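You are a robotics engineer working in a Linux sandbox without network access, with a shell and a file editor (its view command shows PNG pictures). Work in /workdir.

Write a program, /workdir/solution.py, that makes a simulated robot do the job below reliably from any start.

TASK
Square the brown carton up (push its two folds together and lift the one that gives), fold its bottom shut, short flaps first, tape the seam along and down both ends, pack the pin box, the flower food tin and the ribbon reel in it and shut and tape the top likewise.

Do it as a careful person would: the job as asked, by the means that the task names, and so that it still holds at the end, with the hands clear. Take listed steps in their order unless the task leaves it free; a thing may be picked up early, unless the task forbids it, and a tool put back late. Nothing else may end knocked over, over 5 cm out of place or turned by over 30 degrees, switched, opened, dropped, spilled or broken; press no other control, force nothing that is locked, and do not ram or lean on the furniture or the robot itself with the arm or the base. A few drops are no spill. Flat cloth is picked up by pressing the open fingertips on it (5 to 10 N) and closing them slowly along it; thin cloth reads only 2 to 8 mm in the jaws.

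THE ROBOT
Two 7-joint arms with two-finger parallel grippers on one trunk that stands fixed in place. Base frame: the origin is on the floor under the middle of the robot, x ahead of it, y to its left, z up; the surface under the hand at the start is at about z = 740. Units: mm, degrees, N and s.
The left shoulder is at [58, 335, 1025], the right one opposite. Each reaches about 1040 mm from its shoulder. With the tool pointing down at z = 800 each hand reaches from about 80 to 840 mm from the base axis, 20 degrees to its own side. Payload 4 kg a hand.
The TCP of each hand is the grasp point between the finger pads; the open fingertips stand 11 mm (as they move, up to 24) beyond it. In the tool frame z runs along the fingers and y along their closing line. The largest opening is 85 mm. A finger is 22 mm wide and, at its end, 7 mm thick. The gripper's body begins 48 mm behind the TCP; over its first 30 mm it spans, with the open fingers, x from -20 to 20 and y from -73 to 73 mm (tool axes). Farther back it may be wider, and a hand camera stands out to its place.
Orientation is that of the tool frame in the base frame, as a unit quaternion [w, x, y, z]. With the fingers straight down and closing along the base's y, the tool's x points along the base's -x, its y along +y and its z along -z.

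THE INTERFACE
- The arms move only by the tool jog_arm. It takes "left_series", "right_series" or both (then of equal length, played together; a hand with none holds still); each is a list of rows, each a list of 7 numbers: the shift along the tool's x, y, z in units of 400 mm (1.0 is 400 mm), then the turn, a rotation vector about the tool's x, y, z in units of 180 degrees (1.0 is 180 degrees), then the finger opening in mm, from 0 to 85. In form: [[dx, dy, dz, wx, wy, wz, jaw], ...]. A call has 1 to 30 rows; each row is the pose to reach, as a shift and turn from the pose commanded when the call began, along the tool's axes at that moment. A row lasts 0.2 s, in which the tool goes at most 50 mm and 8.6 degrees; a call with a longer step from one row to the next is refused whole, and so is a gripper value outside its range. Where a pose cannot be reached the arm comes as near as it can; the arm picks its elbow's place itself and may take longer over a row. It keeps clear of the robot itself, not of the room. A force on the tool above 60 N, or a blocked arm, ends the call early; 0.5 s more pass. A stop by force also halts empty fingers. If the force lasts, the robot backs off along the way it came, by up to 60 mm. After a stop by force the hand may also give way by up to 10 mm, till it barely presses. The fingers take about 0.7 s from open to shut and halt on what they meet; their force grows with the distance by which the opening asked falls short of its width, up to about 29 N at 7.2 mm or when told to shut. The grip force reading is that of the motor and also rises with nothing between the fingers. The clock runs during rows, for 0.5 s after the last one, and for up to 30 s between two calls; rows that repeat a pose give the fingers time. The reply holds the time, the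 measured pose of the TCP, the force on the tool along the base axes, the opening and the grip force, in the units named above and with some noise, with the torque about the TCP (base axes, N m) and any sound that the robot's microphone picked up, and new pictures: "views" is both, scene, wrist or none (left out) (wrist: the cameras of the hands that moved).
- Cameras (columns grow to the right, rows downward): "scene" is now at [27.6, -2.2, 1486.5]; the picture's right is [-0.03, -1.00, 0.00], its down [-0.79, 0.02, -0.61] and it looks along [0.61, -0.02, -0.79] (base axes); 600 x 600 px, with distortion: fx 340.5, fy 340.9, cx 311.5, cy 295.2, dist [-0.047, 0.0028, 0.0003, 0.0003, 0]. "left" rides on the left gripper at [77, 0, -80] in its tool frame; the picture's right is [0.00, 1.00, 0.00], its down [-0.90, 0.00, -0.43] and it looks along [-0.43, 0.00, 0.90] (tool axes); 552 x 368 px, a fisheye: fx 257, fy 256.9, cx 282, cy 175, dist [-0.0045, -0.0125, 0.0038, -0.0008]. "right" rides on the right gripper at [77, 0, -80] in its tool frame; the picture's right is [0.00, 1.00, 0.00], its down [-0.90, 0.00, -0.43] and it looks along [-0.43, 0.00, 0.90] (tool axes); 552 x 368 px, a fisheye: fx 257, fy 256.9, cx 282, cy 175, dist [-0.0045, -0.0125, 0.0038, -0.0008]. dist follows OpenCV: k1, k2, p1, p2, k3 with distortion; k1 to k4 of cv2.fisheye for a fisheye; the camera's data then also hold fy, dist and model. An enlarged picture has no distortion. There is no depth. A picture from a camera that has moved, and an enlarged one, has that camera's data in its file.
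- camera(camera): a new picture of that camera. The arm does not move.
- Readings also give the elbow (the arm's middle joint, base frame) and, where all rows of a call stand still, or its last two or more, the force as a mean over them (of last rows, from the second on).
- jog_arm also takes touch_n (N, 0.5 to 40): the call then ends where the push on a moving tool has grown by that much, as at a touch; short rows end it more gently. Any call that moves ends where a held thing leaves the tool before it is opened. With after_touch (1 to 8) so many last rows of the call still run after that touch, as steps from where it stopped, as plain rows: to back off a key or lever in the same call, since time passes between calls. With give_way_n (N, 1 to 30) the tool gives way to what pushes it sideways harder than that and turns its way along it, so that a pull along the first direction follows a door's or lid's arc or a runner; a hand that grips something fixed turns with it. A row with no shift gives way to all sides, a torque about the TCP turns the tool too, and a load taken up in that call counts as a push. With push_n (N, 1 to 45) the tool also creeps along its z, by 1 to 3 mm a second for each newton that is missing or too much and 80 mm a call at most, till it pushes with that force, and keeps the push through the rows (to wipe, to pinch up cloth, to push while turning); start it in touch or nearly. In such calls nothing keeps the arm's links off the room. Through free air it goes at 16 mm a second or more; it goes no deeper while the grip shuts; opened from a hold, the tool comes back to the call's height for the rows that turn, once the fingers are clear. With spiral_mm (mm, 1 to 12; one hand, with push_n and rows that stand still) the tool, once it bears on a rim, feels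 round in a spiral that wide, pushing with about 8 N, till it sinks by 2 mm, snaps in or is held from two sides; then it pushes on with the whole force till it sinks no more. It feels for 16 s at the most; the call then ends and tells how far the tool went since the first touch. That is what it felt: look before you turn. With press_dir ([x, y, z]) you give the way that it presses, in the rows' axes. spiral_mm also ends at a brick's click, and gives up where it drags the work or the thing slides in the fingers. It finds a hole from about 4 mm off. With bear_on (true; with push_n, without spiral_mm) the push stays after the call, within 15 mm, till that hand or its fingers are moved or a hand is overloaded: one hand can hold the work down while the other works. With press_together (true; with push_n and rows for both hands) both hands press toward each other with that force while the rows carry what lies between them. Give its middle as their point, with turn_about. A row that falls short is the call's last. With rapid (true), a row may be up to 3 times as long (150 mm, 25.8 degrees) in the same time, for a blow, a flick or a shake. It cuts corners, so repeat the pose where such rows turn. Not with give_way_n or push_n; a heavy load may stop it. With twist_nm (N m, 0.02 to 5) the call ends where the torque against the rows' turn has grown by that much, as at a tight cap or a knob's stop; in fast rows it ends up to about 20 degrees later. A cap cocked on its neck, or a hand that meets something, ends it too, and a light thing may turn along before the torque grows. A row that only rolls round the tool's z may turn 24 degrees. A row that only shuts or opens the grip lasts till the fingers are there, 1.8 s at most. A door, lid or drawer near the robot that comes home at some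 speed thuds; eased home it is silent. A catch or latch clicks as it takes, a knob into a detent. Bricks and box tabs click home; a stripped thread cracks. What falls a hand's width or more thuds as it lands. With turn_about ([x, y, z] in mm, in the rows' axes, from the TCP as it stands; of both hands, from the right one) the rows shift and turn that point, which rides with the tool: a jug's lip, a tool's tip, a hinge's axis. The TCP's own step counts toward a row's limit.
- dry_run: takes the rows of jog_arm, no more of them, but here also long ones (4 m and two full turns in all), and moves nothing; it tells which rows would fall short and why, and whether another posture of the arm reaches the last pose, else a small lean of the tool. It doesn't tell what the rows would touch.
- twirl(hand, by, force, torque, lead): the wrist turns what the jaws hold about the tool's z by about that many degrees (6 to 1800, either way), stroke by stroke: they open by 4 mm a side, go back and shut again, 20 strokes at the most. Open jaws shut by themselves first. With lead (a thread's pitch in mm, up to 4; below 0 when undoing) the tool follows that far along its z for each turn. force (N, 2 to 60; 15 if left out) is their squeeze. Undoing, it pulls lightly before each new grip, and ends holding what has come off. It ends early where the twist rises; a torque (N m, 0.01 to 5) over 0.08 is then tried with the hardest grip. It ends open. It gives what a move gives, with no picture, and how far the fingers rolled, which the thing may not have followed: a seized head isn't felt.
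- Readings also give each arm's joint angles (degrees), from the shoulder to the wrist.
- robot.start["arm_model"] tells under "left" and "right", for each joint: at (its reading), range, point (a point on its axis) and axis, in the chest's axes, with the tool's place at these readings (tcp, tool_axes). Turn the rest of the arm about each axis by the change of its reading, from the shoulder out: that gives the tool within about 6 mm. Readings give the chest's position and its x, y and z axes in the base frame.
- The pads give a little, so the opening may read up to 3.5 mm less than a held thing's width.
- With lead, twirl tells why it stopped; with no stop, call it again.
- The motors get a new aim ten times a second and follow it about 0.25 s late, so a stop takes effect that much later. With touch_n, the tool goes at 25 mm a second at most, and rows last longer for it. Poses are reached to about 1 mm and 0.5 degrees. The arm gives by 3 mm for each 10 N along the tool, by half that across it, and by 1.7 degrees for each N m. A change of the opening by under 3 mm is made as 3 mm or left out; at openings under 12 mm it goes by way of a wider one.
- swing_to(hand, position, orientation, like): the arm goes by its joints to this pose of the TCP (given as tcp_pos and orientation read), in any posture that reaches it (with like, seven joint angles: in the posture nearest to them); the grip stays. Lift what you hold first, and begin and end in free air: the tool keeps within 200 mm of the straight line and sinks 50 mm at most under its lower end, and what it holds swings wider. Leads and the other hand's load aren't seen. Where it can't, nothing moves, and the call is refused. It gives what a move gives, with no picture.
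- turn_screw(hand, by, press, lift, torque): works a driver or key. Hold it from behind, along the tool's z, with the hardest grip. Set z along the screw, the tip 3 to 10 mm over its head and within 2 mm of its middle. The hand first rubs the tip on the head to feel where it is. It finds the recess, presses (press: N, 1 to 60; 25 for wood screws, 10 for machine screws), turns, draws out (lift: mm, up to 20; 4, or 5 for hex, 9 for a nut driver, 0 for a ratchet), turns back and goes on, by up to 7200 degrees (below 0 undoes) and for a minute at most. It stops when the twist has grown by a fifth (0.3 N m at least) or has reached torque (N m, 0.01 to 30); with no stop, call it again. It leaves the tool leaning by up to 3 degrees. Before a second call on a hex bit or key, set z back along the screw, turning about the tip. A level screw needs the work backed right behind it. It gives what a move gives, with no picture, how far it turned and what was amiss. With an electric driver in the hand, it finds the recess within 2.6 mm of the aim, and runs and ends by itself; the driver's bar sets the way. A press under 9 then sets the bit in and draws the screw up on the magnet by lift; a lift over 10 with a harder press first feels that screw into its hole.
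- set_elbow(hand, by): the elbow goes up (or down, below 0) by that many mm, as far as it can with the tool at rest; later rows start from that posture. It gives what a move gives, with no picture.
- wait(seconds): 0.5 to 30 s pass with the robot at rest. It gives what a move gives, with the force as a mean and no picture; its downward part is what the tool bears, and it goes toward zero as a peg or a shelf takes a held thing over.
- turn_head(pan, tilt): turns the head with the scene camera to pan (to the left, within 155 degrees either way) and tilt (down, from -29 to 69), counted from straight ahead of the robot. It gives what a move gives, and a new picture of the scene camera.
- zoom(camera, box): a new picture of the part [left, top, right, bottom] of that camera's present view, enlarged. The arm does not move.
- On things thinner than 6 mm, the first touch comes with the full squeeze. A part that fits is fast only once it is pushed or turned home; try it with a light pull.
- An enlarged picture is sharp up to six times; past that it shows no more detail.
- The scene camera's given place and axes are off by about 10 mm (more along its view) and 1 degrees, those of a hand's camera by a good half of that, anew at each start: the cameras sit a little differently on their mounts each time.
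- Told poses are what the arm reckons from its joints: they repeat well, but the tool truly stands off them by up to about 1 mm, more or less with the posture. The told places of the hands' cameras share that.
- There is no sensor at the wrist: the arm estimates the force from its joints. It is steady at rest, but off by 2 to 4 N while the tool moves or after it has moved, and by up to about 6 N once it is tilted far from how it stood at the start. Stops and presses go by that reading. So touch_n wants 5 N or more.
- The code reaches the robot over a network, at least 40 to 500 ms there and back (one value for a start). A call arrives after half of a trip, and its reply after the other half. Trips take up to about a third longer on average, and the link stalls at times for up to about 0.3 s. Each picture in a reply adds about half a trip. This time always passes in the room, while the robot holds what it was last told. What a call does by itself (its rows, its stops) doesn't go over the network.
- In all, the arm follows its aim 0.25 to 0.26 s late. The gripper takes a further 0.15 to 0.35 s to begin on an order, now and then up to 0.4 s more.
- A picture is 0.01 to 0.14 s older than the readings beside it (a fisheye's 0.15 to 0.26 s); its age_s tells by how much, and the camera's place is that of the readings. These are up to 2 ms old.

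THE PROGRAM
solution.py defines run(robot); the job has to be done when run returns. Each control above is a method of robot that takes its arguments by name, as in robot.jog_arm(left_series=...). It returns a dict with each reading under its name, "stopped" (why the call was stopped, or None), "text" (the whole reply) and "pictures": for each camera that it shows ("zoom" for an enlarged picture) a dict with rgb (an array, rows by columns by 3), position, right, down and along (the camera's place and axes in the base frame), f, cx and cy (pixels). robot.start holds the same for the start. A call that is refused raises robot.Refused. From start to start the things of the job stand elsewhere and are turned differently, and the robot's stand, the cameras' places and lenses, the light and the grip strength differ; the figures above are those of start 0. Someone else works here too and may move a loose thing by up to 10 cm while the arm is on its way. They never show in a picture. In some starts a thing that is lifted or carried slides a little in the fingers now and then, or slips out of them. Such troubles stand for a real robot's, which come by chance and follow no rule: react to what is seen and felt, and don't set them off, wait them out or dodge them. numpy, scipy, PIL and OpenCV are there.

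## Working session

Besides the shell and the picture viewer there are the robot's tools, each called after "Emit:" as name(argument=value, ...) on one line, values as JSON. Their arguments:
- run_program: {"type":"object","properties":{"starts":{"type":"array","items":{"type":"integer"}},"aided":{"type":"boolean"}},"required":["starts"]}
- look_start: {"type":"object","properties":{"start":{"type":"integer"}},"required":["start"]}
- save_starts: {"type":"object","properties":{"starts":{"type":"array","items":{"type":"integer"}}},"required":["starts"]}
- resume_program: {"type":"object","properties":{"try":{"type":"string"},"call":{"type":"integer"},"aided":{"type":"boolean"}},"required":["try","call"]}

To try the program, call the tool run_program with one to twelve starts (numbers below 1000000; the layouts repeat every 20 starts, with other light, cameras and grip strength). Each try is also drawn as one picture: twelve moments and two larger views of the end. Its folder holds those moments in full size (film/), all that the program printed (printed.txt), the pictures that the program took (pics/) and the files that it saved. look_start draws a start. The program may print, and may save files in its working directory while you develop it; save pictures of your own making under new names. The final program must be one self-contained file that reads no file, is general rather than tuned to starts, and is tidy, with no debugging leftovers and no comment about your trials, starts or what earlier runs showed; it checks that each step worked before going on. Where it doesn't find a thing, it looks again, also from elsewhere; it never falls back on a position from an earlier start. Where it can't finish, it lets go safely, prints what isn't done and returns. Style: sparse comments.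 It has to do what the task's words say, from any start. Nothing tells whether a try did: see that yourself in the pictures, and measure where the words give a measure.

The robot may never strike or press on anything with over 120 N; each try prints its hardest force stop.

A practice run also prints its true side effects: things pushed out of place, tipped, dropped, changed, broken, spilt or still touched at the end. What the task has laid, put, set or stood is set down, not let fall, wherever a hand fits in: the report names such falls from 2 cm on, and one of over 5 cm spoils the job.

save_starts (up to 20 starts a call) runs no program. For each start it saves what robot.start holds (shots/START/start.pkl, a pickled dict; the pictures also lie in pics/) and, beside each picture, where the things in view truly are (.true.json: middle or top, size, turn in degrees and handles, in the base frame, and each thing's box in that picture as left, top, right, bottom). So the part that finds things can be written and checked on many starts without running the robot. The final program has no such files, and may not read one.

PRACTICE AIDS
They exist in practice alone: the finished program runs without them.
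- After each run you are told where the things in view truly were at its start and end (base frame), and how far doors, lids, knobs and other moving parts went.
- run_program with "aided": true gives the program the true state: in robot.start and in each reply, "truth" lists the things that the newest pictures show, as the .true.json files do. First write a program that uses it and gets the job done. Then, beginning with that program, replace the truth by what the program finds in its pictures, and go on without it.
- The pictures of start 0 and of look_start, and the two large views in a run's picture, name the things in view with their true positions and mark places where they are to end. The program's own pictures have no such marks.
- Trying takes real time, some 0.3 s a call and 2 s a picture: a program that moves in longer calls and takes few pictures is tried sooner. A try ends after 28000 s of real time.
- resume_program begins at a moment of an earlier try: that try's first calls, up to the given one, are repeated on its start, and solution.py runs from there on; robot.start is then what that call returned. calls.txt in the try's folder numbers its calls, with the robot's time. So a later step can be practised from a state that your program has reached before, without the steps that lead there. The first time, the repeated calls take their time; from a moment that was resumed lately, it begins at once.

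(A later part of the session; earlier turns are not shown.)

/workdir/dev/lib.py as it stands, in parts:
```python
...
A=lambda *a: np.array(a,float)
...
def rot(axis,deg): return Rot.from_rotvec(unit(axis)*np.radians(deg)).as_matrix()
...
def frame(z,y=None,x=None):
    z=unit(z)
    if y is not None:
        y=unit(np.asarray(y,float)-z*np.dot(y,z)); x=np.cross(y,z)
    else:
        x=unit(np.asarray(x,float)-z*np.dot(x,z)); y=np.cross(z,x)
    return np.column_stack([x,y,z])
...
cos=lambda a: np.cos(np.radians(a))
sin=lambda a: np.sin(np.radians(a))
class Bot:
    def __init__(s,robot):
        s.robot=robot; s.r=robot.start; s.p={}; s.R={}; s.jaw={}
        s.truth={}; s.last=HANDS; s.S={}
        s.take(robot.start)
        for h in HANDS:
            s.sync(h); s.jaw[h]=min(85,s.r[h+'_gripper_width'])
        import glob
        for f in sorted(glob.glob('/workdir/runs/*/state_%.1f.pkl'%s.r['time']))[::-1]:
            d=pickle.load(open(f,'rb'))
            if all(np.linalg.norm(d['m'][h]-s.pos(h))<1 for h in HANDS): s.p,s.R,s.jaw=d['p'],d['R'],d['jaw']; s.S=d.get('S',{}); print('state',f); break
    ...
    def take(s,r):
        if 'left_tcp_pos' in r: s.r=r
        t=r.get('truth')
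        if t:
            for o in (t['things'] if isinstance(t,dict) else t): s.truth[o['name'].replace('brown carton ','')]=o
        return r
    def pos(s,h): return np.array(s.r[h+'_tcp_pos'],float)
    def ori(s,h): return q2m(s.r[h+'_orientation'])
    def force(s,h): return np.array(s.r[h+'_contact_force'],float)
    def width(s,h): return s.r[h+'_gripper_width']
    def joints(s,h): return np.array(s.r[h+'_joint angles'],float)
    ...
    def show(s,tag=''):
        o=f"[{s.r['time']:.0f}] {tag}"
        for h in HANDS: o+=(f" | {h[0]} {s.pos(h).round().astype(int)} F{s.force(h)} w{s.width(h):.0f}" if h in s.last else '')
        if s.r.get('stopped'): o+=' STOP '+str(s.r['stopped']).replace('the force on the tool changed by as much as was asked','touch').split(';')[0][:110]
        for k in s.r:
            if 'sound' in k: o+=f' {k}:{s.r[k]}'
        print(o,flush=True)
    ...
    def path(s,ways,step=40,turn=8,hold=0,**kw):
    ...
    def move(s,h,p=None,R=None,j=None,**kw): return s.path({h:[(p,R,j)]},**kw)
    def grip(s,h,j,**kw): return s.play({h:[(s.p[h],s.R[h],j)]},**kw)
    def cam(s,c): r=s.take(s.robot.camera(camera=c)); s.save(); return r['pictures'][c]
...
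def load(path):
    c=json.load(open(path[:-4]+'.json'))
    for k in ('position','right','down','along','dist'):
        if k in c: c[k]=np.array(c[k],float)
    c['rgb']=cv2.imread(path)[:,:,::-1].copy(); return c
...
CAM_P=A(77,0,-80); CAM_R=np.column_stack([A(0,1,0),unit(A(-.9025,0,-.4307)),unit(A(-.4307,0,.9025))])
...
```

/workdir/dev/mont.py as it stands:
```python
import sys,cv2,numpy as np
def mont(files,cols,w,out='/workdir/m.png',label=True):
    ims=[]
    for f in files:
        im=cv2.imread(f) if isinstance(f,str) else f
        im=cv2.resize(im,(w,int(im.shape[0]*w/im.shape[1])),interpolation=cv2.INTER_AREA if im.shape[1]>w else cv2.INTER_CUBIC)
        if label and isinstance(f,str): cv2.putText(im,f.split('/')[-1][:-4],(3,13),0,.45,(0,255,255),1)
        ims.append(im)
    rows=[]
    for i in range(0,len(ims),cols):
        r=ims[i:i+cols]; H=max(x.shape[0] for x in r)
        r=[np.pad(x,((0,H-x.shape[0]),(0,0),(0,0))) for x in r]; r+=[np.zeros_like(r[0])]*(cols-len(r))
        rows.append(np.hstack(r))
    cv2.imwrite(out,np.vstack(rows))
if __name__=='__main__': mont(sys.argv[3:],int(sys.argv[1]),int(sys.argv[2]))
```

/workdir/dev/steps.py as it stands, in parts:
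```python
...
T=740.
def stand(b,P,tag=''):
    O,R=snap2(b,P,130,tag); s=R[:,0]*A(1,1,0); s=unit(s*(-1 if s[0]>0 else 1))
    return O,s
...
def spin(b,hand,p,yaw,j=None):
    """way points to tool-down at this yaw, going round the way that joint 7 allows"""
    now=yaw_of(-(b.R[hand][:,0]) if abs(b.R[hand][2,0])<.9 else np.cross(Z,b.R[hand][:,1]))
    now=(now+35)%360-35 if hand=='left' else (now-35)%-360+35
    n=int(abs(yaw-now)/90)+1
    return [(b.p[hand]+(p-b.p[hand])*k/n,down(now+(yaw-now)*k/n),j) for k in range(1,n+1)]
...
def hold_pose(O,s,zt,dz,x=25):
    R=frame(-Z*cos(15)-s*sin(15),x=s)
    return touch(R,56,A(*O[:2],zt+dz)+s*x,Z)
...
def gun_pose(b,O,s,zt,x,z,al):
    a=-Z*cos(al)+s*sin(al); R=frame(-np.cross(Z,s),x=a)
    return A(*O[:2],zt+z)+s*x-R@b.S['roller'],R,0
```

```bash
cd /workdir; tail -1 runs/022_start2/calls.txt; cat >> dev/steps.py <<'E'
def roller(b,O,s,zt):
    R=b.ori('right'); P=b.pos('right')+R@b.S['roller']-A(*O[:2],zt); w=np.cross(Z,s)
    F=b.force('right')+Z*3.6
    return f"roller x{P@s:.1f} w{P@w:.1f} z{P[2]:.1f} al{np.degrees(np.arctan2(R[:,0]@s,-R[2,0])):.1f} F s{F@s:.1f} w{F@w:.1f} z{F[2]:.1f} M{np.dot(b.r['right_moment'],w):.2f} jaw{b.width('right')} L{b.force('left')}"
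E
cat > solution.py <<'E'
import sys,time; sys.path.insert(0,'/workdir/dev')
from steps import *
def run(robot):
    b=Bot(robot); P=A(500,-130,880)
    O,s=b.S['O'],b.S['s']; zt=915.5
    b.path({'left':[hold_pose(O,s,zt,-8)]},step=6,hold=3); b.show('hold')
    def go(l,tag='',**kw):
        b.path({'right':[gun_pose(b,O,s,zt,*w) for w in l]},**{'hold':2,**kw}); print(tag,l[-1],roller(b,O,s,zt),flush=True)
    go([(-140,20,0)]); print(b.joints('right'))
    go([(-130,-55,0)],step=20); stand(b,P)
    for x in (-118,-114,-111,-108):
        go([(x,-55,0)],step=3)
    b.cam('right')
    for z in (-45,-30,-15):
        go([(-108,z,0)],step=3)
    b.cam('right'); stand(b,P); print(b.truth.get('red tape gun')); print([k for k in b.truth])
E
```

```text
92 189.5 s camera
```

Emit:
resume_program(try="022_start2", call=92, aided=true)

```text
start 2: the program crashed; ended at 190 s after 0 calls; force stops 0; side effects: sundries back bottom is still touched; sundries front bottom is still touched; tape gun is still touched; picture: runs/023_start2/film.png
truly, at the start (base frame, mm): brown carton middle [565.0, -100.0, 742.0], turned -99.0 degrees; pin box middle [639.0, 122.0, 754.0], turned 135.0 degrees; brown carton inside top [521.0, -94.0, 813.0], turned -99.0 degrees; flower food tin middle [490.0, 107.0, 760.0], turned -126.0 degrees; ribbon reel middle [401.0, 127.0, 755.0], turned 130.0 degrees; brown carton left bottom flap middle [488.0, -58.0, 748.0], turned to 0.0 degrees (shut 90.0, open 0.0); brown carton back bottom flap middle [459.0, -226.0, 751.0], turned to 0.0 degrees (shut 90.0, open 0.0); brown carton back wall middle [544.0, -239.0, 751.0], turned to 178.0 degrees (shut 90.0, open 0.0); brown carton left wall middle [570.0, -70.0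, 748.0], turned to 2.0 degrees (shut 90.0, open 0.0); brown carton front bottom flap middle [480.0, -87.0, 742.0], turned to 0.0 degrees (shut 90.0, open 0.0); brown carton back top flap middle [630.0, -251.0, 751.0], turned to 0.0 degrees (shut 90.0, open 0.0); brown carton left top flap middle [651.0, -83.0, 748.0], turned to 0.0 degrees (shut 90.0, open 0.0); red tape gun middle [536.0, -480.0, 769.0], turned 8.0 degrees; brown carton front top flap middle [650.0, -113.0, 742.0], turned to 0.0 degrees (shut 90.0, open 0.0); carton leaflet middle [836.0, -218.0, 873.0], turned -86.0 degrees
truly, at the end (base frame, mm): brown carton middle [497.0, -184.0, 861.0], turned 9.0 degrees; pin box middle [639.0, 122.0, 754.0], turned 135.0 degrees; brown carton inside top [485.0, -113.0, 906.0], turned 9.0 degrees; flower food tin middle [490.0, 107.0, 760.0], turned -126.0 degrees; ribbon reel middle [401.0, 127.0, 755.0], turned 130.0 degrees; brown carton left bottom flap middle [421.0, -124.0, 909.0], turned to 89.3 degrees (shut 90.0, open 0.0); brown carton front bottom flap middle [491.0, -149.0, 917.0], turned to 82.8 degrees (shut 90.0, open 0.0); brown carton back bottom flap middle [481.0, -77.0, 916.0], turned to 84.2 degrees (shut 90.0, open 0.0); red tape gun middle [591.0, -433.0, 1031.0], turned 6.0 degrees; brown carton right bottom flap middle [551.0, -102.0, 909.0], turned to 89.4 degrees (shut 90.0, open 0.0); brown carton left wall middle [385.0, -130.0, 861.0], turned to 89.1 degrees (shut 90.0, open 0.0); brown carton back wall middle [475.0, -42.0, 861.0], turned to 90.9 degrees (shut 90.0, open 0.0); brown carton right wall middle [586.0, -96.0, 861.0], turned to 89.1 degrees (shut 90.0, open 0.0); brown carton left top flap middle [385.0, -130.0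, 779.0], turned to 0.0 degrees (shut 90.0, open 0.0); brown carton back top flap middle [475.0, -42.0, 775.0], turned to 0.4 degrees (shut 90.0, open 0.0); red rose middle [624.0, -665.0, 754.0], turned -63.0 degrees
truly, parts that move: brown carton left bottom flap turns from 90 (shut) to 0 (open) degrees: 0 at the start, 0 to 149.7 on the way, 89.3 at the end; brown carton back bottom flap turns from 90 (shut) to 0 (open) degrees: 0 at the start, 0 to 90.3 on the way, 84.2 at the end; brown carton back wall turns from 90 (shut) to 0 (open) degrees: 178 at the start, 90.2 to 178 on the way, 90.9 at the end; brown carton left wall turns from 90 (shut) to 0 (open) degrees: 2 at the start, 2 to 89.8 on the way, 89.1 at the end; brown carton front bottom flap turns from 90 (shut) to 0 (open) degrees: 0 at the start, 0 to 90.3 on the way, 82.8 at the end; brown carton back top flap turns from 90 (shut) to 0 (open) degrees: 0 at the start, -0.1 to 0.7 on the way, 0.4 at the end; brown carton left top flap turns from 90 (shut) to 0 (open) degrees: 0 at the start, 0 to 0 on the way, 0 at the end; brown carton front top flap turns from 90 (shut) to 0 (open) degrees: 0 at the start, 0 to 1.3 on the way, 0.8 at the end
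Traceback (most recent call last):
  File "solution.py", line 5, in run
    O,s=b.S['O'],b.S['s']; zt=915.5
        ~~~^^^^^
KeyError: 'O'
```

```bash
cd /workdir; ls runs/022_start2/*.pkl | tail -4; head -3 runs/023_start2/printed.txt; python - <<'E'
s=open('dev/lib.py').read()
s=s.replace("""        for f in sorted(glob.glob('/workdir/runs/*/state_%.1f.pkl'%s.r['time']))[::-1]:""","""        fs=[f for f in glob.glob('/workdir/runs/*/state_*.pkl') if abs(float(f.split('_')[-1][:-4])-s.r['time'])<0.35]
        for f in sorted(fs)[::-1]:""")
open('dev/lib.py','w').write(s)
E
```

```text
runs/022_start2/state_179.4.pkl
runs/022_start2/state_183.2.pkl
runs/022_start2/state_186.5.pkl
runs/022_start2/state_188.9.pkl
Traceback (most recent call last):
```

Emit:
resume_program(try="022_start2", call=92, aided=true)

```text
start 2: the program crashed; ended at 190 s after 0 calls; force stops 0; side effects: sundries back bottom is still touched; sundries front bottom is still touched; tape gun is still touched; picture: runs/024_start2/film.png
truly, at the start (base frame, mm): brown carton middle [565.0, -100.0, 742.0], turned -99.0 degrees; pin box middle [639.0, 122.0, 754.0], turned 135.0 degrees; brown carton inside top [521.0, -94.0, 813.0], turned -99.0 degrees; flower food tin middle [490.0, 107.0, 760.0], turned -126.0 degrees; ribbon reel middle [401.0, 127.0, 755.0], turned 130.0 degrees; brown carton left bottom flap middle [488.0, -58.0, 748.0], turned to 0.0 degrees (shut 90.0, open 0.0); brown carton back bottom flap middle [459.0, -226.0, 751.0], turned to 0.0 degrees (shut 90.0, open 0.0); brown carton back wall middle [544.0, -239.0, 751.0], turned to 178.0 degrees (shut 90.0, open 0.0); brown carton left wall middle [570.0, -70.0, 748.0], turned to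 2.0 degrees (shut 90.0, open 0.0); brown carton front bottom flap middle [480.0, -87.0, 742.0], turned to 0.0 degrees (shut 90.0, open 0.0); brown carton back top flap middle [630.0, -251.0, 751.0], turned to 0.0 degrees (shut 90.0, open 0.0); brown carton left top flap middle [651.0, -83.0, 748.0], turned to 0.0 degrees (shut 90.0, open 0.0); red tape gun middle [536.0, -480.0, 769.0], turned 8.0 degrees; brown carton front top flap middle [650.0, -113.0, 742.0], turned to 0.0 degrees (shut 90.0, open 0.0); carton leaflet middle [836.0, -218.0, 873.0], turned -86.0 degrees
truly, at the end (base frame, mm): brown carton middle [497.0, -184.0, 861.0], turned 9.0 degrees; pin box middle [639.0, 122.0, 754.0], turned 135.0 degrees; brown carton inside top [485.0, -113.0, 906.0], turned 9.0 degrees; flower food tin middle [490.0, 107.0, 760.0], turned -126.0 degrees; ribbon reel middle [401.0, 127.0, 755.0], turned 130.0 degrees; brown carton left bottom flap middle [421.0, -124.0, 909.0], turned to 89.3 degrees (shut 90.0, open 0.0); brown carton front bottom flap middle [491.0, -149.0, 917.0], turned to 82.8 degrees (shut 90.0, open 0.0); brown carton back bottom flap middle [481.0, -77.0, 916.0], turned to 84.2 degrees (shut 90.0, open 0.0); red tape gun middle [591.0, -433.0, 1031.0], turned 6.0 degrees; brown carton right bottom flap middle [551.0, -102.0, 909.0], turned to 89.4 degrees (shut 90.0, open 0.0); brown carton left wall middle [385.0, -130.0, 861.0], turned to 89.1 degrees (shut 90.0, open 0.0); brown carton back wall middle [475.0, -42.0, 861.0], turned to 90.9 degrees (shut 90.0, open 0.0); brown carton right wall middle [586.0, -96.0, 861.0], turned to 89.1 degrees (shut 90.0, open 0.0); brown carton left top flap middle [385.0, -130.0, 779.0], turned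 to 0.0 degrees (shut 90.0, open 0.0); brown carton back top flap middle [475.0, -42.0, 775.0], turned to 0.4 degrees (shut 90.0, open 0.0); brown carton right top flap middle [586.0, -96.0, 779.0], turned to -0.0 degrees (shut 90.0, open 0.0)
truly, parts that move: brown carton left bottom flap turns from 90 (shut) to 0 (open) degrees: 0 at the start, 0 to 89.3 on the way, 89.3 at the end; brown carton back bottom flap turns from 90 (shut) to 0 (open) degrees: 0 at the start, 0 to 84.2 on the way, 84.2 at the end; brown carton back wall turns from 90 (shut) to 0 (open) degrees: 178 at the start, 90.9 to 178 on the way, 90.9 at the end; brown carton left wall turns from 90 (shut) to 0 (open) degrees: 2 at the start, 2 to 89.1 on the way, 89.1 at the end; brown carton front bottom flap turns from 90 (shut) to 0 (open) degrees: 0 at the start, 0 to 82.8 on the way, 82.8 at the end; brown carton back top flap turns from 90 (shut) to 0 (open) degrees: 0 at the start, 0 to 0.4 on the way, 0.4 at the end; brown carton left top flap turns from 90 (shut) to 0 (open) degrees: 0 at the start, 0 to 0 on the way, 0 at the end; brown carton front top flap turns from 90 (shut) to 0 (open) degrees: 0 at the start, 0 to 0 on the way, 0 at the end
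Traceback (most recent call last):
  File "solution.py", line 5, in run
    O,s=b.S['O'],b.S['s']; zt=915.5
        ~~~^^^^^
KeyError: 'O'
```

```bash
cd /workdir; python - <<'E'
s=open('dev/lib.py').read()
s=s.replace("""if abs(float(f.split('_')[-1][:-4])-s.r['time'])<0.35]
        for f in sorted(fs)[::-1]:""","""if -2.5<float(f.split('_')[-1][:-4])-s.r['time']<0.06]
        for f in sorted(fs,key=lambda f:(float(f.split('_')[-1][:-4]),f))[::-1]:""")
open('dev/lib.py','w').write(s)
E
```

```text
(no output)
```

Emit:
resume_program(try="022_start2", call=92, aided=true)

```text
start 2: the program ran to its end; ended at 206 s after 15 calls; force stops 0; side effects: sundries back bottom is still touched; sundries front bottom is still touched; tape gun is still touched; picture: runs/025_start2/film.png
truly, at the start (base frame, mm): brown carton middle [565.0, -100.0, 742.0], turned -99.0 degrees; pin box middle [639.0, 122.0, 754.0], turned 135.0 degrees; brown carton inside top [521.0, -94.0, 813.0], turned -99.0 degrees; flower food tin middle [490.0, 107.0, 760.0], turned -126.0 degrees; ribbon reel middle [401.0, 127.0, 755.0], turned 130.0 degrees; brown carton left bottom flap middle [488.0, -58.0, 748.0], turned to 0.0 degrees (shut 90.0, open 0.0); brown carton back bottom flap middle [459.0, -226.0, 751.0], turned to 0.0 degrees (shut 90.0, open 0.0); brown carton back wall middle [544.0, -239.0, 751.0], turned to 178.0 degrees (shut 90.0, open 0.0); brown carton left wall middle [570.0, -70.0, 748.0], turned to 2.0 degrees (shut 90.0, open 0.0); brown carton front bottom flap middle [480.0, -87.0, 742.0], turned to 0.0 degrees (shut 90.0, open 0.0); brown carton back top flap middle [630.0, -251.0, 751.0], turned to 0.0 degrees (shut 90.0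, open 0.0); brown carton left top flap middle [651.0, -83.0, 748.0], turned to 0.0 degrees (shut 90.0, open 0.0); red tape gun middle [536.0, -480.0, 769.0], turned 8.0 degrees; brown carton front top flap middle [650.0, -113.0, 742.0], turned to 0.0 degrees (shut 90.0, open 0.0); carton leaflet middle [836.0, -218.0, 873.0], turned -86.0 degrees
truly, at the end (base frame, mm): brown carton middle [497.0, -184.0, 861.0], turned 9.0 degrees; pin box middle [639.0, 122.0, 754.0], turned 135.0 degrees; brown carton inside top [485.0, -113.0, 906.0], turned 9.0 degrees; flower food tin middle [490.0, 107.0, 760.0], turned -126.0 degrees; ribbon reel middle [401.0, 127.0, 755.0], turned 130.0 degrees; brown carton left bottom flap middle [421.0, -124.0, 908.0], turned to 89.6 degrees (shut 90.0, open 0.0); brown carton front bottom flap middle [491.0, -149.0, 913.0], turned to 87.8 degrees (shut 90.0, open 0.0); brown carton back bottom flap middle [481.0, -77.0, 913.0], turned to 88.6 degrees (shut 90.0, open 0.0); red tape gun middle [604.0, -389.0, 1036.0], turned 5.0 degrees; brown carton right bottom flap middle [551.0, -102.0, 908.0], turned to 89.6 degrees (shut 90.0, open 0.0); brown carton left wall middle [385.0, -130.0, 861.0], turned to 89.1 degrees (shut 90.0, open 0.0); brown carton back wall middle [475.0, -42.0, 861.0], turned to 90.9 degrees (shut 90.0, open 0.0); brown carton right wall middle [586.0, -96.0, 861.0], turned to 89.1 degrees (shut 90.0, open 0.0); brown carton left top flap middle [385.0, -130.0, 779.0], turned to 0.0 degrees (shut 90.0, open 0.0); brown carton front top flap middle [497.0, -183.0, 775.0], turned to 0.8 degrees (shut 90.0, open 0.0); brown carton back top flap middle [475.0, -42.0, 775.0], turned to 0.4 degrees (shut 90.0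, open 0.0)
truly, parts that move: brown carton left bottom flap turns from 90 (shut) to 0 (open) degrees: 0 at the start, 0 to 89.6 on the way, 89.6 at the end; brown carton back bottom flap turns from 90 (shut) to 0 (open) degrees: 0 at the start, 0 to 88.6 on the way, 88.6 at the end; brown carton back wall turns from 90 (shut) to 0 (open) degrees: 178 at the start, 90.9 to 178 on the way, 90.9 at the end; brown carton left wall turns from 90 (shut) to 0 (open) degrees: 2 at the start, 2 to 89.1 on the way, 89.1 at the end; brown carton front bottom flap turns from 90 (shut) to 0 (open) degrees: 0 at the start, 0 to 87.8 on the way, 87.8 at the end; brown carton back top flap turns from 90 (shut) to 0 (open) degrees: 0 at the start, 0 to 0.4 on the way, 0.4 at the end; brown carton left top flap turns from 90 (shut) to 0 (open) degrees: 0 at the start, 0 to 0 on the way, 0 at the end; brown carton front top flap turns from 90 (shut) to 0 (open) degrees: 0 at the start, 0 to 0.8 on the way, 0.8 at the end
.1 w0.6 z0.1 M-0.40 jaw22.1 L[ 1.9  0.4 11.2]
      lw=89 lbf=89 rbf=89 fbf=87 bbf=88 ltf=0 ftf=0 btf=0 O[ 486 -113  861] u[99 16  0] h[   0    0 -100]
  ! right hand out of reach, approached as far as the arm can: row 3 (row 3: joint 6 at its end (1 is at the shoulder); short by 3.0 mm and 1.0 degrees)
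 (-118, -55, 0) roller x-162.5 w415.6 z75.4 al-67.7 F s-0.6 w1.3 z0.5 M-0.38 jaw22.1 L[ 2.   0.5 11. ]
  ! right hand out of reach, approached as far as the arm can: row 4 (row 4: joint 6 at its end (1 is at the shoulder); short by 4.0 mm and 1.0 degrees)
 (-114, -55, 0) roller x-163.1 w410.0 z71.7 al-66.5 F s-0.7 w0.6 z0.6 M-0.37 jaw22.1 L[ 1.9  0.5 11. ]
  ! right hand out of reach, approached as far as the arm can: row 3 (row 3: joint 6 at its end (1 is at the shoulder); short by 4.0 mm and 1.0 degrees)
 (-111, -55, 0) roller x-164.3 w407.1 z73.1 al-66.3 F s-0.5 w0.1 z-0.2 M-0.47 jaw22.1 L[ 2.   0.4 10.9]
  ! right hand out of reach, approached as far as the arm can: row 3 (row 3: joint 6 at its end (1 is at the shoulder); short by 4.0 mm and 1.0 degrees)
 (-108, -55, 0) roller x-164.2 w404.0 z70.4 al-65.4 F s-0.7 w-0.2 z0.2 M-0.52 jaw22.1 L[ 2.   0.4 10.8]
  ! right hand out of reach, approached as far as the arm can: row 3 (row 3: joint 6 at its end (1 is at the shoulder); short by 4.0 mm and 1.0 degrees)
 (-108, -45, 0) roller x-164.3 w400.6 z69.9 al-64.7 F s-1.1 w0.6 z-0.5 M-0.46 jaw22.1 L[ 1.9  0.4 10.8]
  ! right hand out of reach, approached as far as the arm can: row 3 (row 3: joint 6 at its end (1 is at the shoulder); short by 3.0 mm and 1.0 degrees)
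 (-108, -30, 0) roller x-164.5 w396.9 z69.2 al-64.1 F s-1.6 w0.4 z-0.1 M-0.52 jaw22.1 L[ 1.9  0.4 10.7]
  ! right hand out of reach, approached as far as the arm can: row 3 (row 3: joint 6 at its end (1 is at the shoulder); short by 3.0 mm and 1.0 degrees)
 (-108, -15, 0) roller x-164.9 w392.4 z67.1 al-63.1 F s-1.2 w-0.2 z0.0 M-0.38 jaw22.1 L[ 1.9  0.4 10.7]
      lw=89 lbf=89 rbf=89 fbf=87 bbf=88 ltf=0 ftf=0 btf=0 O[ 486 -113  861] u[99 16  0] h[   0    0 -100]
{'name': 'red tape gun', 'centre': [604.0, -389.0, 1036.0], 'size': [307.0, 125.0, 58.0], 'yaw': 5.0, 'tilt': 60, 'foot_top_z': [878.0, 1194.0], 'handles': [[542.0, -409.0, 1105.0]]}
['brown carton', 'pin box', 'inside', 'flower food tin', 'ribbon reel', 'left bottom flap', 'front bottom flap', 'back bottom flap', 'red tape gun', 'right bottom flap', 'left wall', 'back wall', 'right wall', 'left top flap', 'front top flap', 'back top flap']
```

```bash
cd /workdir; python - <<'E'
s=open('solution.py').read()
s=s.replace("    go([(-140,20,0)]);","    p,R,_=gun_pose(b,O,s,zt,-140,20,0)\n    b.path({'right':[(A(520,-300,1120),),(A(590,-170,1150),R)]}); b.show()\n    go([(-140,20,0)]);")
open('solution.py','w').write(s)
E
```

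```text
(no output)
```

Emit:
resume_program(try="022_start2", call=92, aided=true)

```text
start 2: the program ran to its end; ended at 213 s after 16 calls; force stops 0; side effects: sundries back bottom is still touched; sundries front bottom is still touched; tape gun is still touched; picture: runs/026_start2/film.png
truly, at the start (base frame, mm): brown carton middle [565.0, -100.0, 742.0], turned -99.0 degrees; pin box middle [639.0, 122.0, 754.0], turned 135.0 degrees; brown carton inside top [521.0, -94.0, 813.0], turned -99.0 degrees; flower food tin middle [490.0, 107.0, 760.0], turned -126.0 degrees; ribbon reel middle [401.0, 127.0, 755.0], turned 130.0 degrees; brown carton left bottom flap middle [488.0, -58.0, 748.0], turned to 0.0 degrees (shut 90.0, open 0.0); brown carton back bottom flap middle [459.0, -226.0, 751.0], turned to 0.0 degrees (shut 90.0, open 0.0); brown carton back wall middle [544.0, -239.0, 751.0], turned to 178.0 degrees (shut 90.0, open 0.0); brown carton left wall middle [570.0, -70.0, 748.0], turned to 2.0 degrees (shut 90.0, open 0.0); brown carton front bottom flap middle [480.0, -87.0, 742.0], turned to 0.0 degrees (shut 90.0, open 0.0); brown carton back top flap middle [630.0, -251.0, 751.0], turned to 0.0 degrees (shut 90.0, open 0.0); brown carton left top flap middle [651.0, -83.0, 748.0], turned to 0.0 degrees (shut 90.0, open 0.0); red tape gun middle [536.0, -480.0, 769.0], turned 8.0 degrees; brown carton front top flap middle [650.0, -113.0, 742.0], turned to 0.0 degrees (shut 90.0, open 0.0); carton leaflet middle [836.0, -218.0, 873.0], turned -86.0 degrees
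truly, at the end (base frame, mm): brown carton middle [498.0, -177.0, 861.0], turned 14.0 degrees; pin box middle [639.0, 122.0, 754.0], turned 135.0 degrees; brown carton inside top [480.0, -107.0, 906.0], turned 14.0 degrees; flower food tin middle [490.0, 107.0, 760.0], turned -126.0 degrees; ribbon reel middle [401.0, 127.0, 755.0], turned 130.0 degrees; brown carton front bottom flap middle [489.0, -142.0, 914.0], turned to 86.5 degrees (shut 90.0, open 0.0); brown carton left bottom flap middle [420.0, -124.0, 908.0], turned to 89.7 degrees (shut 90.0, open 0.0); brown carton back bottom flap middle [478.0, -70.0, 912.0], turned to 90.0 degrees (shut 90.0, open 0.0); red tape gun middle [642.0, -74.0, 1036.0], turned 95.0 degrees; brown carton right bottom flap middle [547.0, -88.0, 908.0], turned to 89.7 degrees (shut 90.0, open 0.0); brown carton left wall middle [385.0, -131.0, 861.0], turned to 87.2 degrees (shut 90.0, open 0.0); brown carton back wall middle [469.0, -36.0, 861.0], turned to 92.8 degrees (shut 90.0, open 0.0); brown carton right wall middle [582.0, -81.0, 861.0], turned to 87.2 degrees (shut 90.0, open 0.0); brown carton left top flap middle [385.0, -131.0, 779.0], turned to 0.0 degrees (shut 90.0, open 0.0); brown carton front top flap middle [498.0, -176.0, 775.0], turned to 0.4 degrees (shut 90.0, open 0.0); brown carton back top flap middle [469.0, -36.0, 775.0], turned to 0.5 degrees (shut 90.0, open 0.0)
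truly, parts that move: brown carton left bottom flap turns from 90 (shut) to 0 (open) degrees: 0 at the start, 0 to 89.7 on the way, 89.7 at the end; brown carton back bottom flap turns from 90 (shut) to 0 (open) degrees: 0 at the start, 0 to 90 on the way, 90 at the end; brown carton back wall turns from 90 (shut) to 0 (open) degrees: 178 at the start, 90.9 to 178 on the way, 92.8 at the end; brown carton left wall turns from 90 (shut) to 0 (open) degrees: 2 at the start, 2 to 89.1 on the way, 87.2 at the end; brown carton front bottom flap turns from 90 (shut) to 0 (open) degrees: 0 at the start, 0 to 87.5 on the way, 86.5 at the end; brown carton back top flap turns from 90 (shut) to 0 (open) degrees: 0 at the start, 0 to 0.5 on the way, 0.5 at the end; brown carton left top flap turns from 90 (shut) to 0 (open) degrees: 0 at the start, 0 to 0 on the way, 0 at the end; brown carton front top flap turns from 90 (shut) to 0 (open) degrees: 0 at the start, 0 to 0.4 on the way, 0.4 at the end
state /workdir/runs/022_start2/state_188.9.pkl
[191] hold | l [ 457 -120  936] F[ 1.8  0.4 11.4] w58
  ! right hand out of reach, approached as far as the arm can: row 7 (row 7: joint 6 at its end (1 is at the shoulder); short by 11.0 mm and 6.0 degrees)
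[194]  | r [ 529 -286 1124] F[ 0.4  0.  -2.9] w22
  ! right hand out of reach, approached as far as the arm can: row 1 (row 1: joint 6 at its end (1 is at the shoulder); short by 20.0 mm and 6.0 degrees)
 (-140, 20, 0) roller x-155.9 w263.4 z109.1 al-59.8 F s-0.4 w-0.0 z0.9 M-0.36 jaw22.1 L[ 1.9  0.4 10.9]
[-22.8  46.6 -45.9  41.    0.1 117.5 -34.5]
 (-130, -55, 0) roller x-129.8 w-0.8 z-54.7 al0.0 F s1.8 w0.9 z1.0 M-0.20 jaw22.1 L[ 1.1  0.7 10.2]
      lw=87 lbf=89 rbf=89 fbf=86 bbf=90 ltf=0 ftf=0 btf=0 O[ 480 -107  861] u[97 25  0] h[   0    0 -100]
 (-118, -55, 0) roller x-117.9 w-1.1 z-54.1 al0.0 F s2.4 w-0.5 z0.5 M-0.12 jaw22.1 L[ 1.   0.8 10.2]
 (-114, -55, 0) roller x-114.3 w-0.9 z-54.1 al0.1 F s1.7 w-0.8 z0.3 M-0.07 jaw22.1 L[ 1.   0.8 10.2]
 (-111, -55, 0) roller x-113.8 w-1.6 z-54.3 al-0.6 F s-0.7 w-0.6 z0.0 M0.25 jaw22.1 L[ 1.   0.7 10.2]
 (-108, -55, 0) roller x-111.5 w-1.3 z-54.9 al-0.8 F s-1.6 w-1.4 z0.2 M0.29 jaw22.1 L[ 0.9  0.7 10.1]
 (-108, -45, 0) roller x-110.9 w-0.9 z-44.9 al-0.8 F s-1.0 w-0.5 z-0.5 M0.34 jaw22.1 L[ 0.9  0.8 10.2]
 (-108, -30, 0) roller x-111.1 w-1.7 z-29.3 al-0.8 F s-0.8 w0.0 z1.1 M0.41 jaw22.1 L[ 0.9  0.8 10.2]
 (-108, -15, 0) roller x-110.6 w-1.5 z-14.5 al-0.7 F s-0.4 w-0.3 z0.5 M0.35 jaw22.1 L[ 0.9  0.8 10.2]
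      lw=87 lbf=89 rbf=89 fbf=86 bbf=90 ltf=0 ftf=0 btf=0 O[ 480 -108  861] u[97 25  0] h[   0    0 -100]
{'name': 'red tape gun', 'centre': [642.0, -74.0, 1036.0], 'size': [307.0, 125.0, 58.0], 'yaw': 95.0, 'tilt': 108, 'foot_top_z': [880.0, 1192.0], 'handles': [[627.0, -106.0, 1125.0]]}
['brown carton', 'pin box', 'inside', 'flower food tin', 'ribbon reel', 'front bottom flap', 'left bottom flap', 'back bottom flap', 'red tape gun', 'right bottom flap', 'left wall', 'back wall', 'right wall', 'left top flap', 'front top flap', 'back top flap']
```

```bash
cd /workdir; ls runs/022_start2/pics runs/025_start2/pics runs/026_start2/pics | grep -v json; python - <<'E'
import sys; sys.path.insert(0,'dev')
from lib import *
import glob
for f,c,h in (('022_start2',(591,-433,1031),(528,-455,1098)),('025_start2',(604,-389,1036),(542,-409,1105)),('026_start2',(642,-74,1036),(627,-106,1125))):
    g=sorted(glob.glob(f'runs/{f}/pics/*right.png'))[-1]; cam=load(g)
    R=np.column_stack([cam['right'],cam['down'],cam['along']])@CAM_R.T; p=cam['position']-R@CAM_P
    print(f,R.T@(A(*c)-p),R.T@(A(*h)-p))
E
python dev/mont.py 3 480 $(ls runs/022_start2/pics/*right.png | tail -1) $(ls runs/026_start2/pics/*right.png) $(ls runs/022_start2/pics/*scene.png | tail -1) $(ls runs/026_start2/pics/*zoom.png)
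```

```text
runs/022_start2/pics:
086_zoom.png
087_scene.png
088_zoom.png
097_zoom.png
103_zoom.png
106_zoom.png
112_zoom.png
116_zoom.png
124_zoom.png
126_right.png
127_scene.png

runs/025_start2/pics:
129_scene.png
133_scene.png
134_zoom.png
139_right.png
144_right.png
145_zoom.png

runs/026_start2/pics:
129_scene.png
134_scene.png
135_zoom.png
140_right.png
145_right.png
146_zoom.png
022_start2 [ 54.  -18.4  22.7] [-25.4  -0.8 -25.5]
025_start2 [ 54.  -19.1  23.7] [-25.3  -1.  -25.3]
026_start2 [ 55.  -18.4  13.1] [-34.3   0.5 -15.8]
```

View /workdir/m.png

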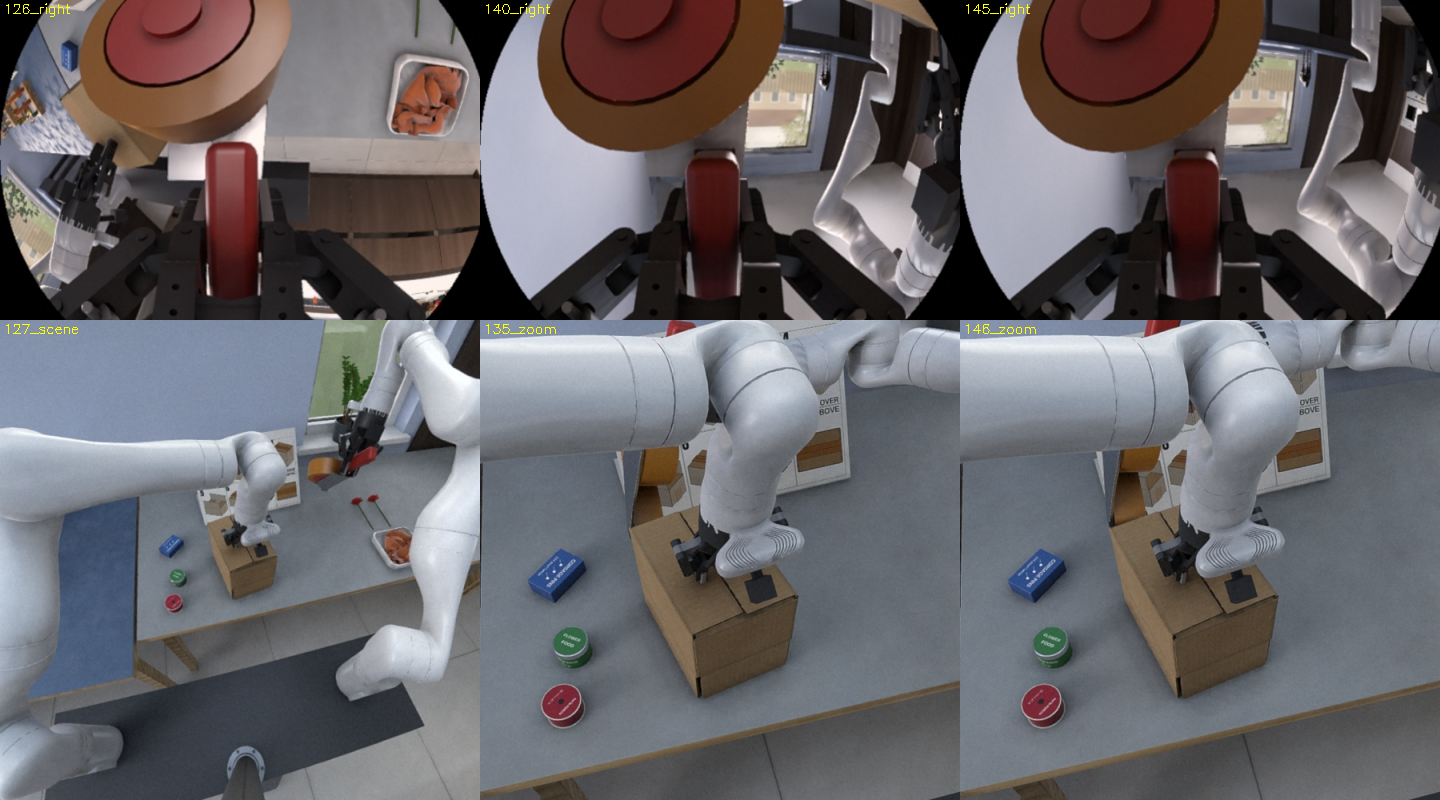

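```bash
cd /workdir; cat runs/004_start0/solution.py; cut -c1-400 runs/004_start0/printed.txt; python dev/mont.py 3 480 runs/004_start0/pics/003_right.png runs/004_start0/pics/007_scene.png runs/004_start0/pics/015_zoom.png runs/004_start0/pics/017_zoom.png runs/004_start0/pics/020_zoom.png runs/022_start2/pics/124_zoom.png
```

```text
import sys; sys.path.insert(0,'/workdir/dev')
from lib import *
def run(robot):
    b=Bot(robot)
    b.path({'left':[(A(450,350,1100),)],'right':[(A(490,-440,900),down(3))]})
    b.move('right',A(490,-440,770),j=60)
    b.grip('right',0,views='wrist'); b.show('grip')
    b.move('right',A(490,-440,950),hold=3); b.show('lift'); print(b.r['right_moment'])
    b.move('right',A(450,-200,1100),down(90),hold=2); b.show()
    c=b.cam('scene'); 
    def shot():
        tip=b.p['right']+b.R['right']@A(-175,0,0)
        zoom_at(b,'scene',c,tip,55)
    shot()
    for a in (-45,-90):
        b.move('right',A(450,-200,1100),rot(Y,a)@down(90),hold=2); b.show(); shot()
    for a in (45,):
        b.move('right',A(450,-200,1100),rot(Y,a)@down(90),hold=2); b.show(); shot()
    b.move('right',A(420,-200,1100),rot(Y,-38)@down(90),hold=2); b.show(); 
    zoom_at(b,'scene',c,b.p['right']+b.R['right']@A(-60,0,0),130)
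    b.move('right',A(600,-100,1000),down(170),hold=2); b.show(); shot()
[5] grip | l [ 449.9  349.7 1099.6] F[ 1.5 -0.3  1.7] w85.2 | r [ 489.4 -439.7  769.8] F[-2.  -1.9  5.2] w22.1
[7] lift | l [ 450.   349.6 1099.6] F[ 1.4 -0.1  2. ] w85.2 | r [ 489.6 -440.1  950.3] F[-2.4 -1.7 -3. ] w22.1
[0.16, 0.1, -0.02]
[10]  | l [ 449.9  349.8 1099.6] F[0.8 1.  2.6] w85.2 | r [ 459.6 -261.5 1061.4] F[-2.5 -4.5 -3.4] w22.1
[12]  | l [ 450.   349.7 1099.6] F[-0.2  0.1  2.4] w85.2 | r [ 459.1 -261.5 1061.4] F[-2.7 -1.4 -1.8] w22.1
[14]  | l [ 450.   349.8 1099.6] F[-0.9  0.   2.3] w85.2 | r [ 460.5 -260.4 1061.1] F[-2.3 -2.4 -4.6] w22.1
[17]  | l [ 450.1  349.7 1099.6] F[-0.5 -1.1  2.1] w85.2 | r [ 459.3 -259.6 1060.8] F[-0.8 -3.8 -4.4] w22.1
[20]  | l [ 450.   349.7 1099.6] F[-0.5 -0.2  1.3] w85.2 | r [ 440.1 -248.8 1041. ] F[-0.9 -2.9 -3.3] w22.1
[23]  | l [ 450.   349.6 1099.5] F[ 0.3 -1.1  0.9] w85.2 | r [ 547.8 -243.4 1065.2] F[-1.5 -3.2 -3.8] w22.1
```

View /workdir/m.png

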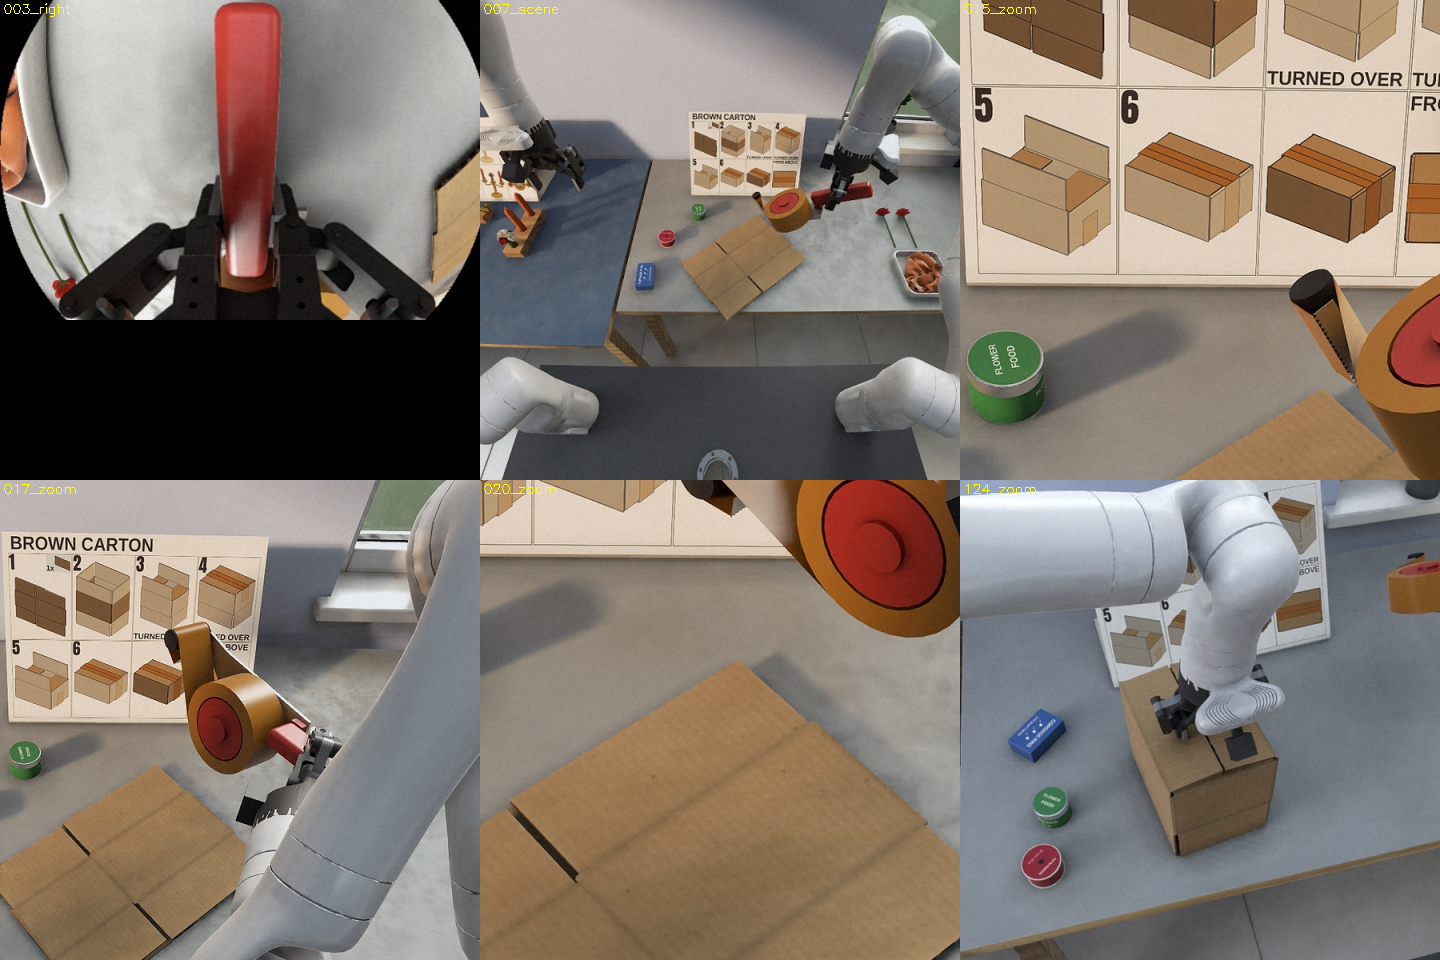

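```bash
cd /workdir; grep -n "" runs/022_start2/calls.txt | sed -n 78,92p; cat >> dev/steps.py <<'E'
def gun_in_hand(b):
    b.truth={}; b.cam('right'); g=b.truth['red tape gun']; R=b.ori('right'); p=b.pos('right')
    c=R.T@(A(*g['centre'])-p); h=R.T@(A(*g['handles'][0])-p); v=c-h
    tau=np.degrees(np.arctan2(v[2],v[0]))
    return tau,c,g
E
cat > solution.py <<'E'
import sys,time; sys.path.insert(0,'/workdir/dev')
from steps import *
def run(robot):
    b=Bot(robot); c=A(536,-480,0); yaw=8
    b.path({'right':spin(b,'right',A(490,-500,900),yaw-180,50)})
    for ga,z,tau in ((-48,768,0),(-48,764,0),(-60,770,0),(-50,766,25),(-50,766,-20)):
        a=rot(Z,yaw)@X; bb=np.cross(a,Z); P=A(c[0],c[1],z)+a*ga+bb*17; R=frame(-Z*cos(tau)+a*sin(tau),x=a)
        b.path({'right':[(P-R[:,2]*60,R,50),(P,)]}); b.grip('right',0,); 
        print(ga,z,tau,b.width('right'),b.r['right_gripper_force'],gun_in_hand(b)[:2])
        b.move('right',P+Z*50,step=6); print('  up',gun_in_hand(b)[:2],b.r['right_gripper_force'])
        b.take(robot.wait(seconds=4)); print('  wait',gun_in_hand(b)[:2],b.force('right'),b.r['right_moment'])
        b.move('right',P,step=10); b.grip('right',50); b.move('right',P-R[:,2]*60)
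        g=gun_in_hand(b)[2]; c=g['centre']; yaw=g['yaw']
E
```

```text
78:78 161.3 s jog_arm
79:79 165.3 s jog_arm
80:80 165.5 s zoom
81:81 167.8 s jog_arm
82:82 169.2 s jog_arm
83:83 169.5 s zoom
84:84 174.8 s jog_arm
85:85 176.8 s jog_arm
86:86 179.4 s jog_arm
87:87 183.2 s jog_arm
88:88 186.5 s jog_arm
89:89 186.8 s zoom
90:90 188.9 s jog_arm
91:91 189.1 s camera
92:92 189.5 s camera
```

Emit:
resume_program(try="022_start2", call=83, aided=true)

```text
start 2: the program ran to its end; ended at 259 s after 56 calls; force stops 0; side effects: none; picture: runs/027_start2/film.png
truly, at the start (base frame, mm): brown carton middle [565.0, -100.0, 742.0], turned -99.0 degrees; pin box middle [639.0, 122.0, 754.0], turned 135.0 degrees; brown carton inside top [521.0, -94.0, 813.0], turned -99.0 degrees; flower food tin middle [490.0, 107.0, 760.0], turned -126.0 degrees; ribbon reel middle [401.0, 127.0, 755.0], turned 130.0 degrees; brown carton left bottom flap middle [488.0, -58.0, 748.0], turned to 0.0 degrees (shut 90.0, open 0.0); brown carton back bottom flap middle [459.0, -226.0, 751.0], turned to 0.0 degrees (shut 90.0, open 0.0); brown carton back wall middle [544.0, -239.0, 751.0], turned to 178.0 degrees (shut 90.0, open 0.0); brown carton left wall middle [570.0, -70.0, 748.0], turned to 2.0 degrees (shut 90.0, open 0.0); brown carton front bottom flap middle [480.0, -87.0, 742.0], turned to 0.0 degrees (shut 90.0, open 0.0); brown carton back top flap middle [630.0, -251.0, 751.0], turned to 0.0 degrees (shut 90.0, open 0.0); brown carton left top flap middle [651.0, -83.0, 748.0], turned to 0.0 degrees (shut 90.0, open 0.0); red tape gun middle [536.0, -480.0, 769.0], turned 8.0 degrees; brown carton front top flap middle [650.0, -113.0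, 742.0], turned to 0.0 degrees (shut 90.0, open 0.0); carton leaflet middle [836.0, -218.0, 873.0], turned -86.0 degrees
truly, at the end (base frame, mm): brown carton middle [497.0, -184.0, 861.0], turned 9.0 degrees; pin box middle [639.0, 122.0, 754.0], turned 135.0 degrees; brown carton inside top [485.0, -114.0, 906.0], turned 9.0 degrees; flower food tin middle [490.0, 107.0, 760.0], turned -126.0 degrees; ribbon reel middle [401.0, 127.0, 755.0], turned 130.0 degrees; red tape gun middle [538.0, -483.0, 769.0], turned 8.0 degrees; brown carton back bottom flap middle [479.0, -68.0, 937.0], turned to 46.8 degrees (shut 90.0, open 0.0); brown carton back wall middle [475.0, -42.0, 861.0], turned to 90.9 degrees (shut 90.0, open 0.0); brown carton left bottom flap middle [421.0, -125.0, 910.0], turned to 87.2 degrees (shut 90.0, open 0.0); brown carton right bottom flap middle [551.0, -102.0, 909.0], turned to 88.7 degrees (shut 90.0, open 0.0); brown carton front bottom flap middle [492.0, -159.0, 936.0], turned to 47.0 degrees (shut 90.0, open 0.0); square dish middle [432.0, -710.0, 755.0], turned -90.0 degrees; orange napkin middle [424.0, -713.0, 760.0], its own corners [[451.0, -738.0, 745.0], [498.0, -779.0, 751.0], [360.0, -736.0, 753.0], [357.0, -645.0, 744.0]], 16% lying open; red rose middle [624.0, -665.0, 754.0], turned -63.0 degrees; brown carton left wall middle [385.0, -130.0, 861.0], turned to 89.1 degrees (shut 90.0, open 0.0); brown carton right wall middle [586.0, -97.0, 861.0], turned to 89.1 degrees (shut 90.0, open 0.0)
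truly, parts that move: brown carton left bottom flap turns from 90 (shut) to 0 (open) degrees: 0 at the start, 0 to 149.7 on the way, 87.2 at the end; brown carton back bottom flap turns from 90 (shut) to 0 (open) degrees: 0 at the start, 0 to 90.3 on the way, 46.8 at the end; brown carton back wall turns from 90 (shut) to 0 (open) degrees: 178 at the start, 90.2 to 178 on the way, 90.9 at the end; brown carton left wall turns from 90 (shut) to 0 (open) degrees: 2 at the start, 2 to 89.8 on the way, 89.1 at the end; brown carton front bottom flap turns from 90 (shut) to 0 (open) degrees: 0 at the start, 0 to 90.3 on the way, 47 at the end; brown carton back top flap turns from 90 (shut) to 0 (open) degrees: 0 at the start, -0.1 to 0.7 on the way, 0 at the end; brown carton left top flap turns from 90 (shut) to 0 (open) degrees: 0 at the start, 0 to 0 on the way, 0 at the end; brown carton front top flap turns from 90 (shut) to 0 (open) degrees: 0 at the start, 0 to 1.3 on the way, 1.2 at the end
state /workdir/runs/022_start2/state_169.2.pkl
-48 768 0 22.1 25.5 (np.float64(0.0), array([ 47.9, -17.6,  -0.5]))
  up (np.float64(15.935248722344552), array([ 51.7, -16.9,  11.1])) 26.3
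  wait (np.float64(16.019170313217607), array([ 51.8, -17.9,  11. ])) [ 0.4 -1.5 -0.5] [0.02, 0.27, -0.06]
-48 764 0 22.1 26.1 (np.float64(0.30979700773240426), array([ 48.8, -16.8,  -0.6]))
  up (np.float64(14.696933742936912), array([ 52.7, -17. ,  10.6])) 26.0
  wait (np.float64(14.784980399072765), array([ 52.8, -18. ,  10.5])) [ 0.2 -0.2 -2.1] [-0.13, 0.15, 0.03]
-60 770 0 22.1 25.3 (np.float64(-0.1128781475755282), array([ 59.7, -17.3,   1.7]))
  up (np.float64(10.369583767894863), array([ 61.7, -17.6,  13.8])) 25.7
  wait (np.float64(14.22096103501655), array([ 61.8, -17.6,  17.5])) [-0.4  0.  -3.7] [-0.19, 0.24, -0.1]
-50 766 25 22.1 25.7 (np.float64(25.021718809254025), array([ 46.3, -17.6,  19.1]))
  up (np.float64(35.78821418870467), array([ 45.1, -17.6,  26.7])) 25.5
  wait (np.float64(35.69874615473038), array([ 45.5, -17.3,  26.2])) [-1.  -0.2 -3.2] [-0.2, 0.19, -0.16]
-50 766 -20 22.1 26.1 (np.float64(-19.856614190485647), array([ 46.1, -17.3, -18.9]))
  up (np.float64(-6.086176743922104), array([ 51.8, -16.9,  -5.9])) 25.8
  wait (np.float64(-5.753102951160163), array([ 53.1, -17. ,  -5.6])) [-0.3 -1.2  0.2] [-0.04, -0.03, -0.18]
```

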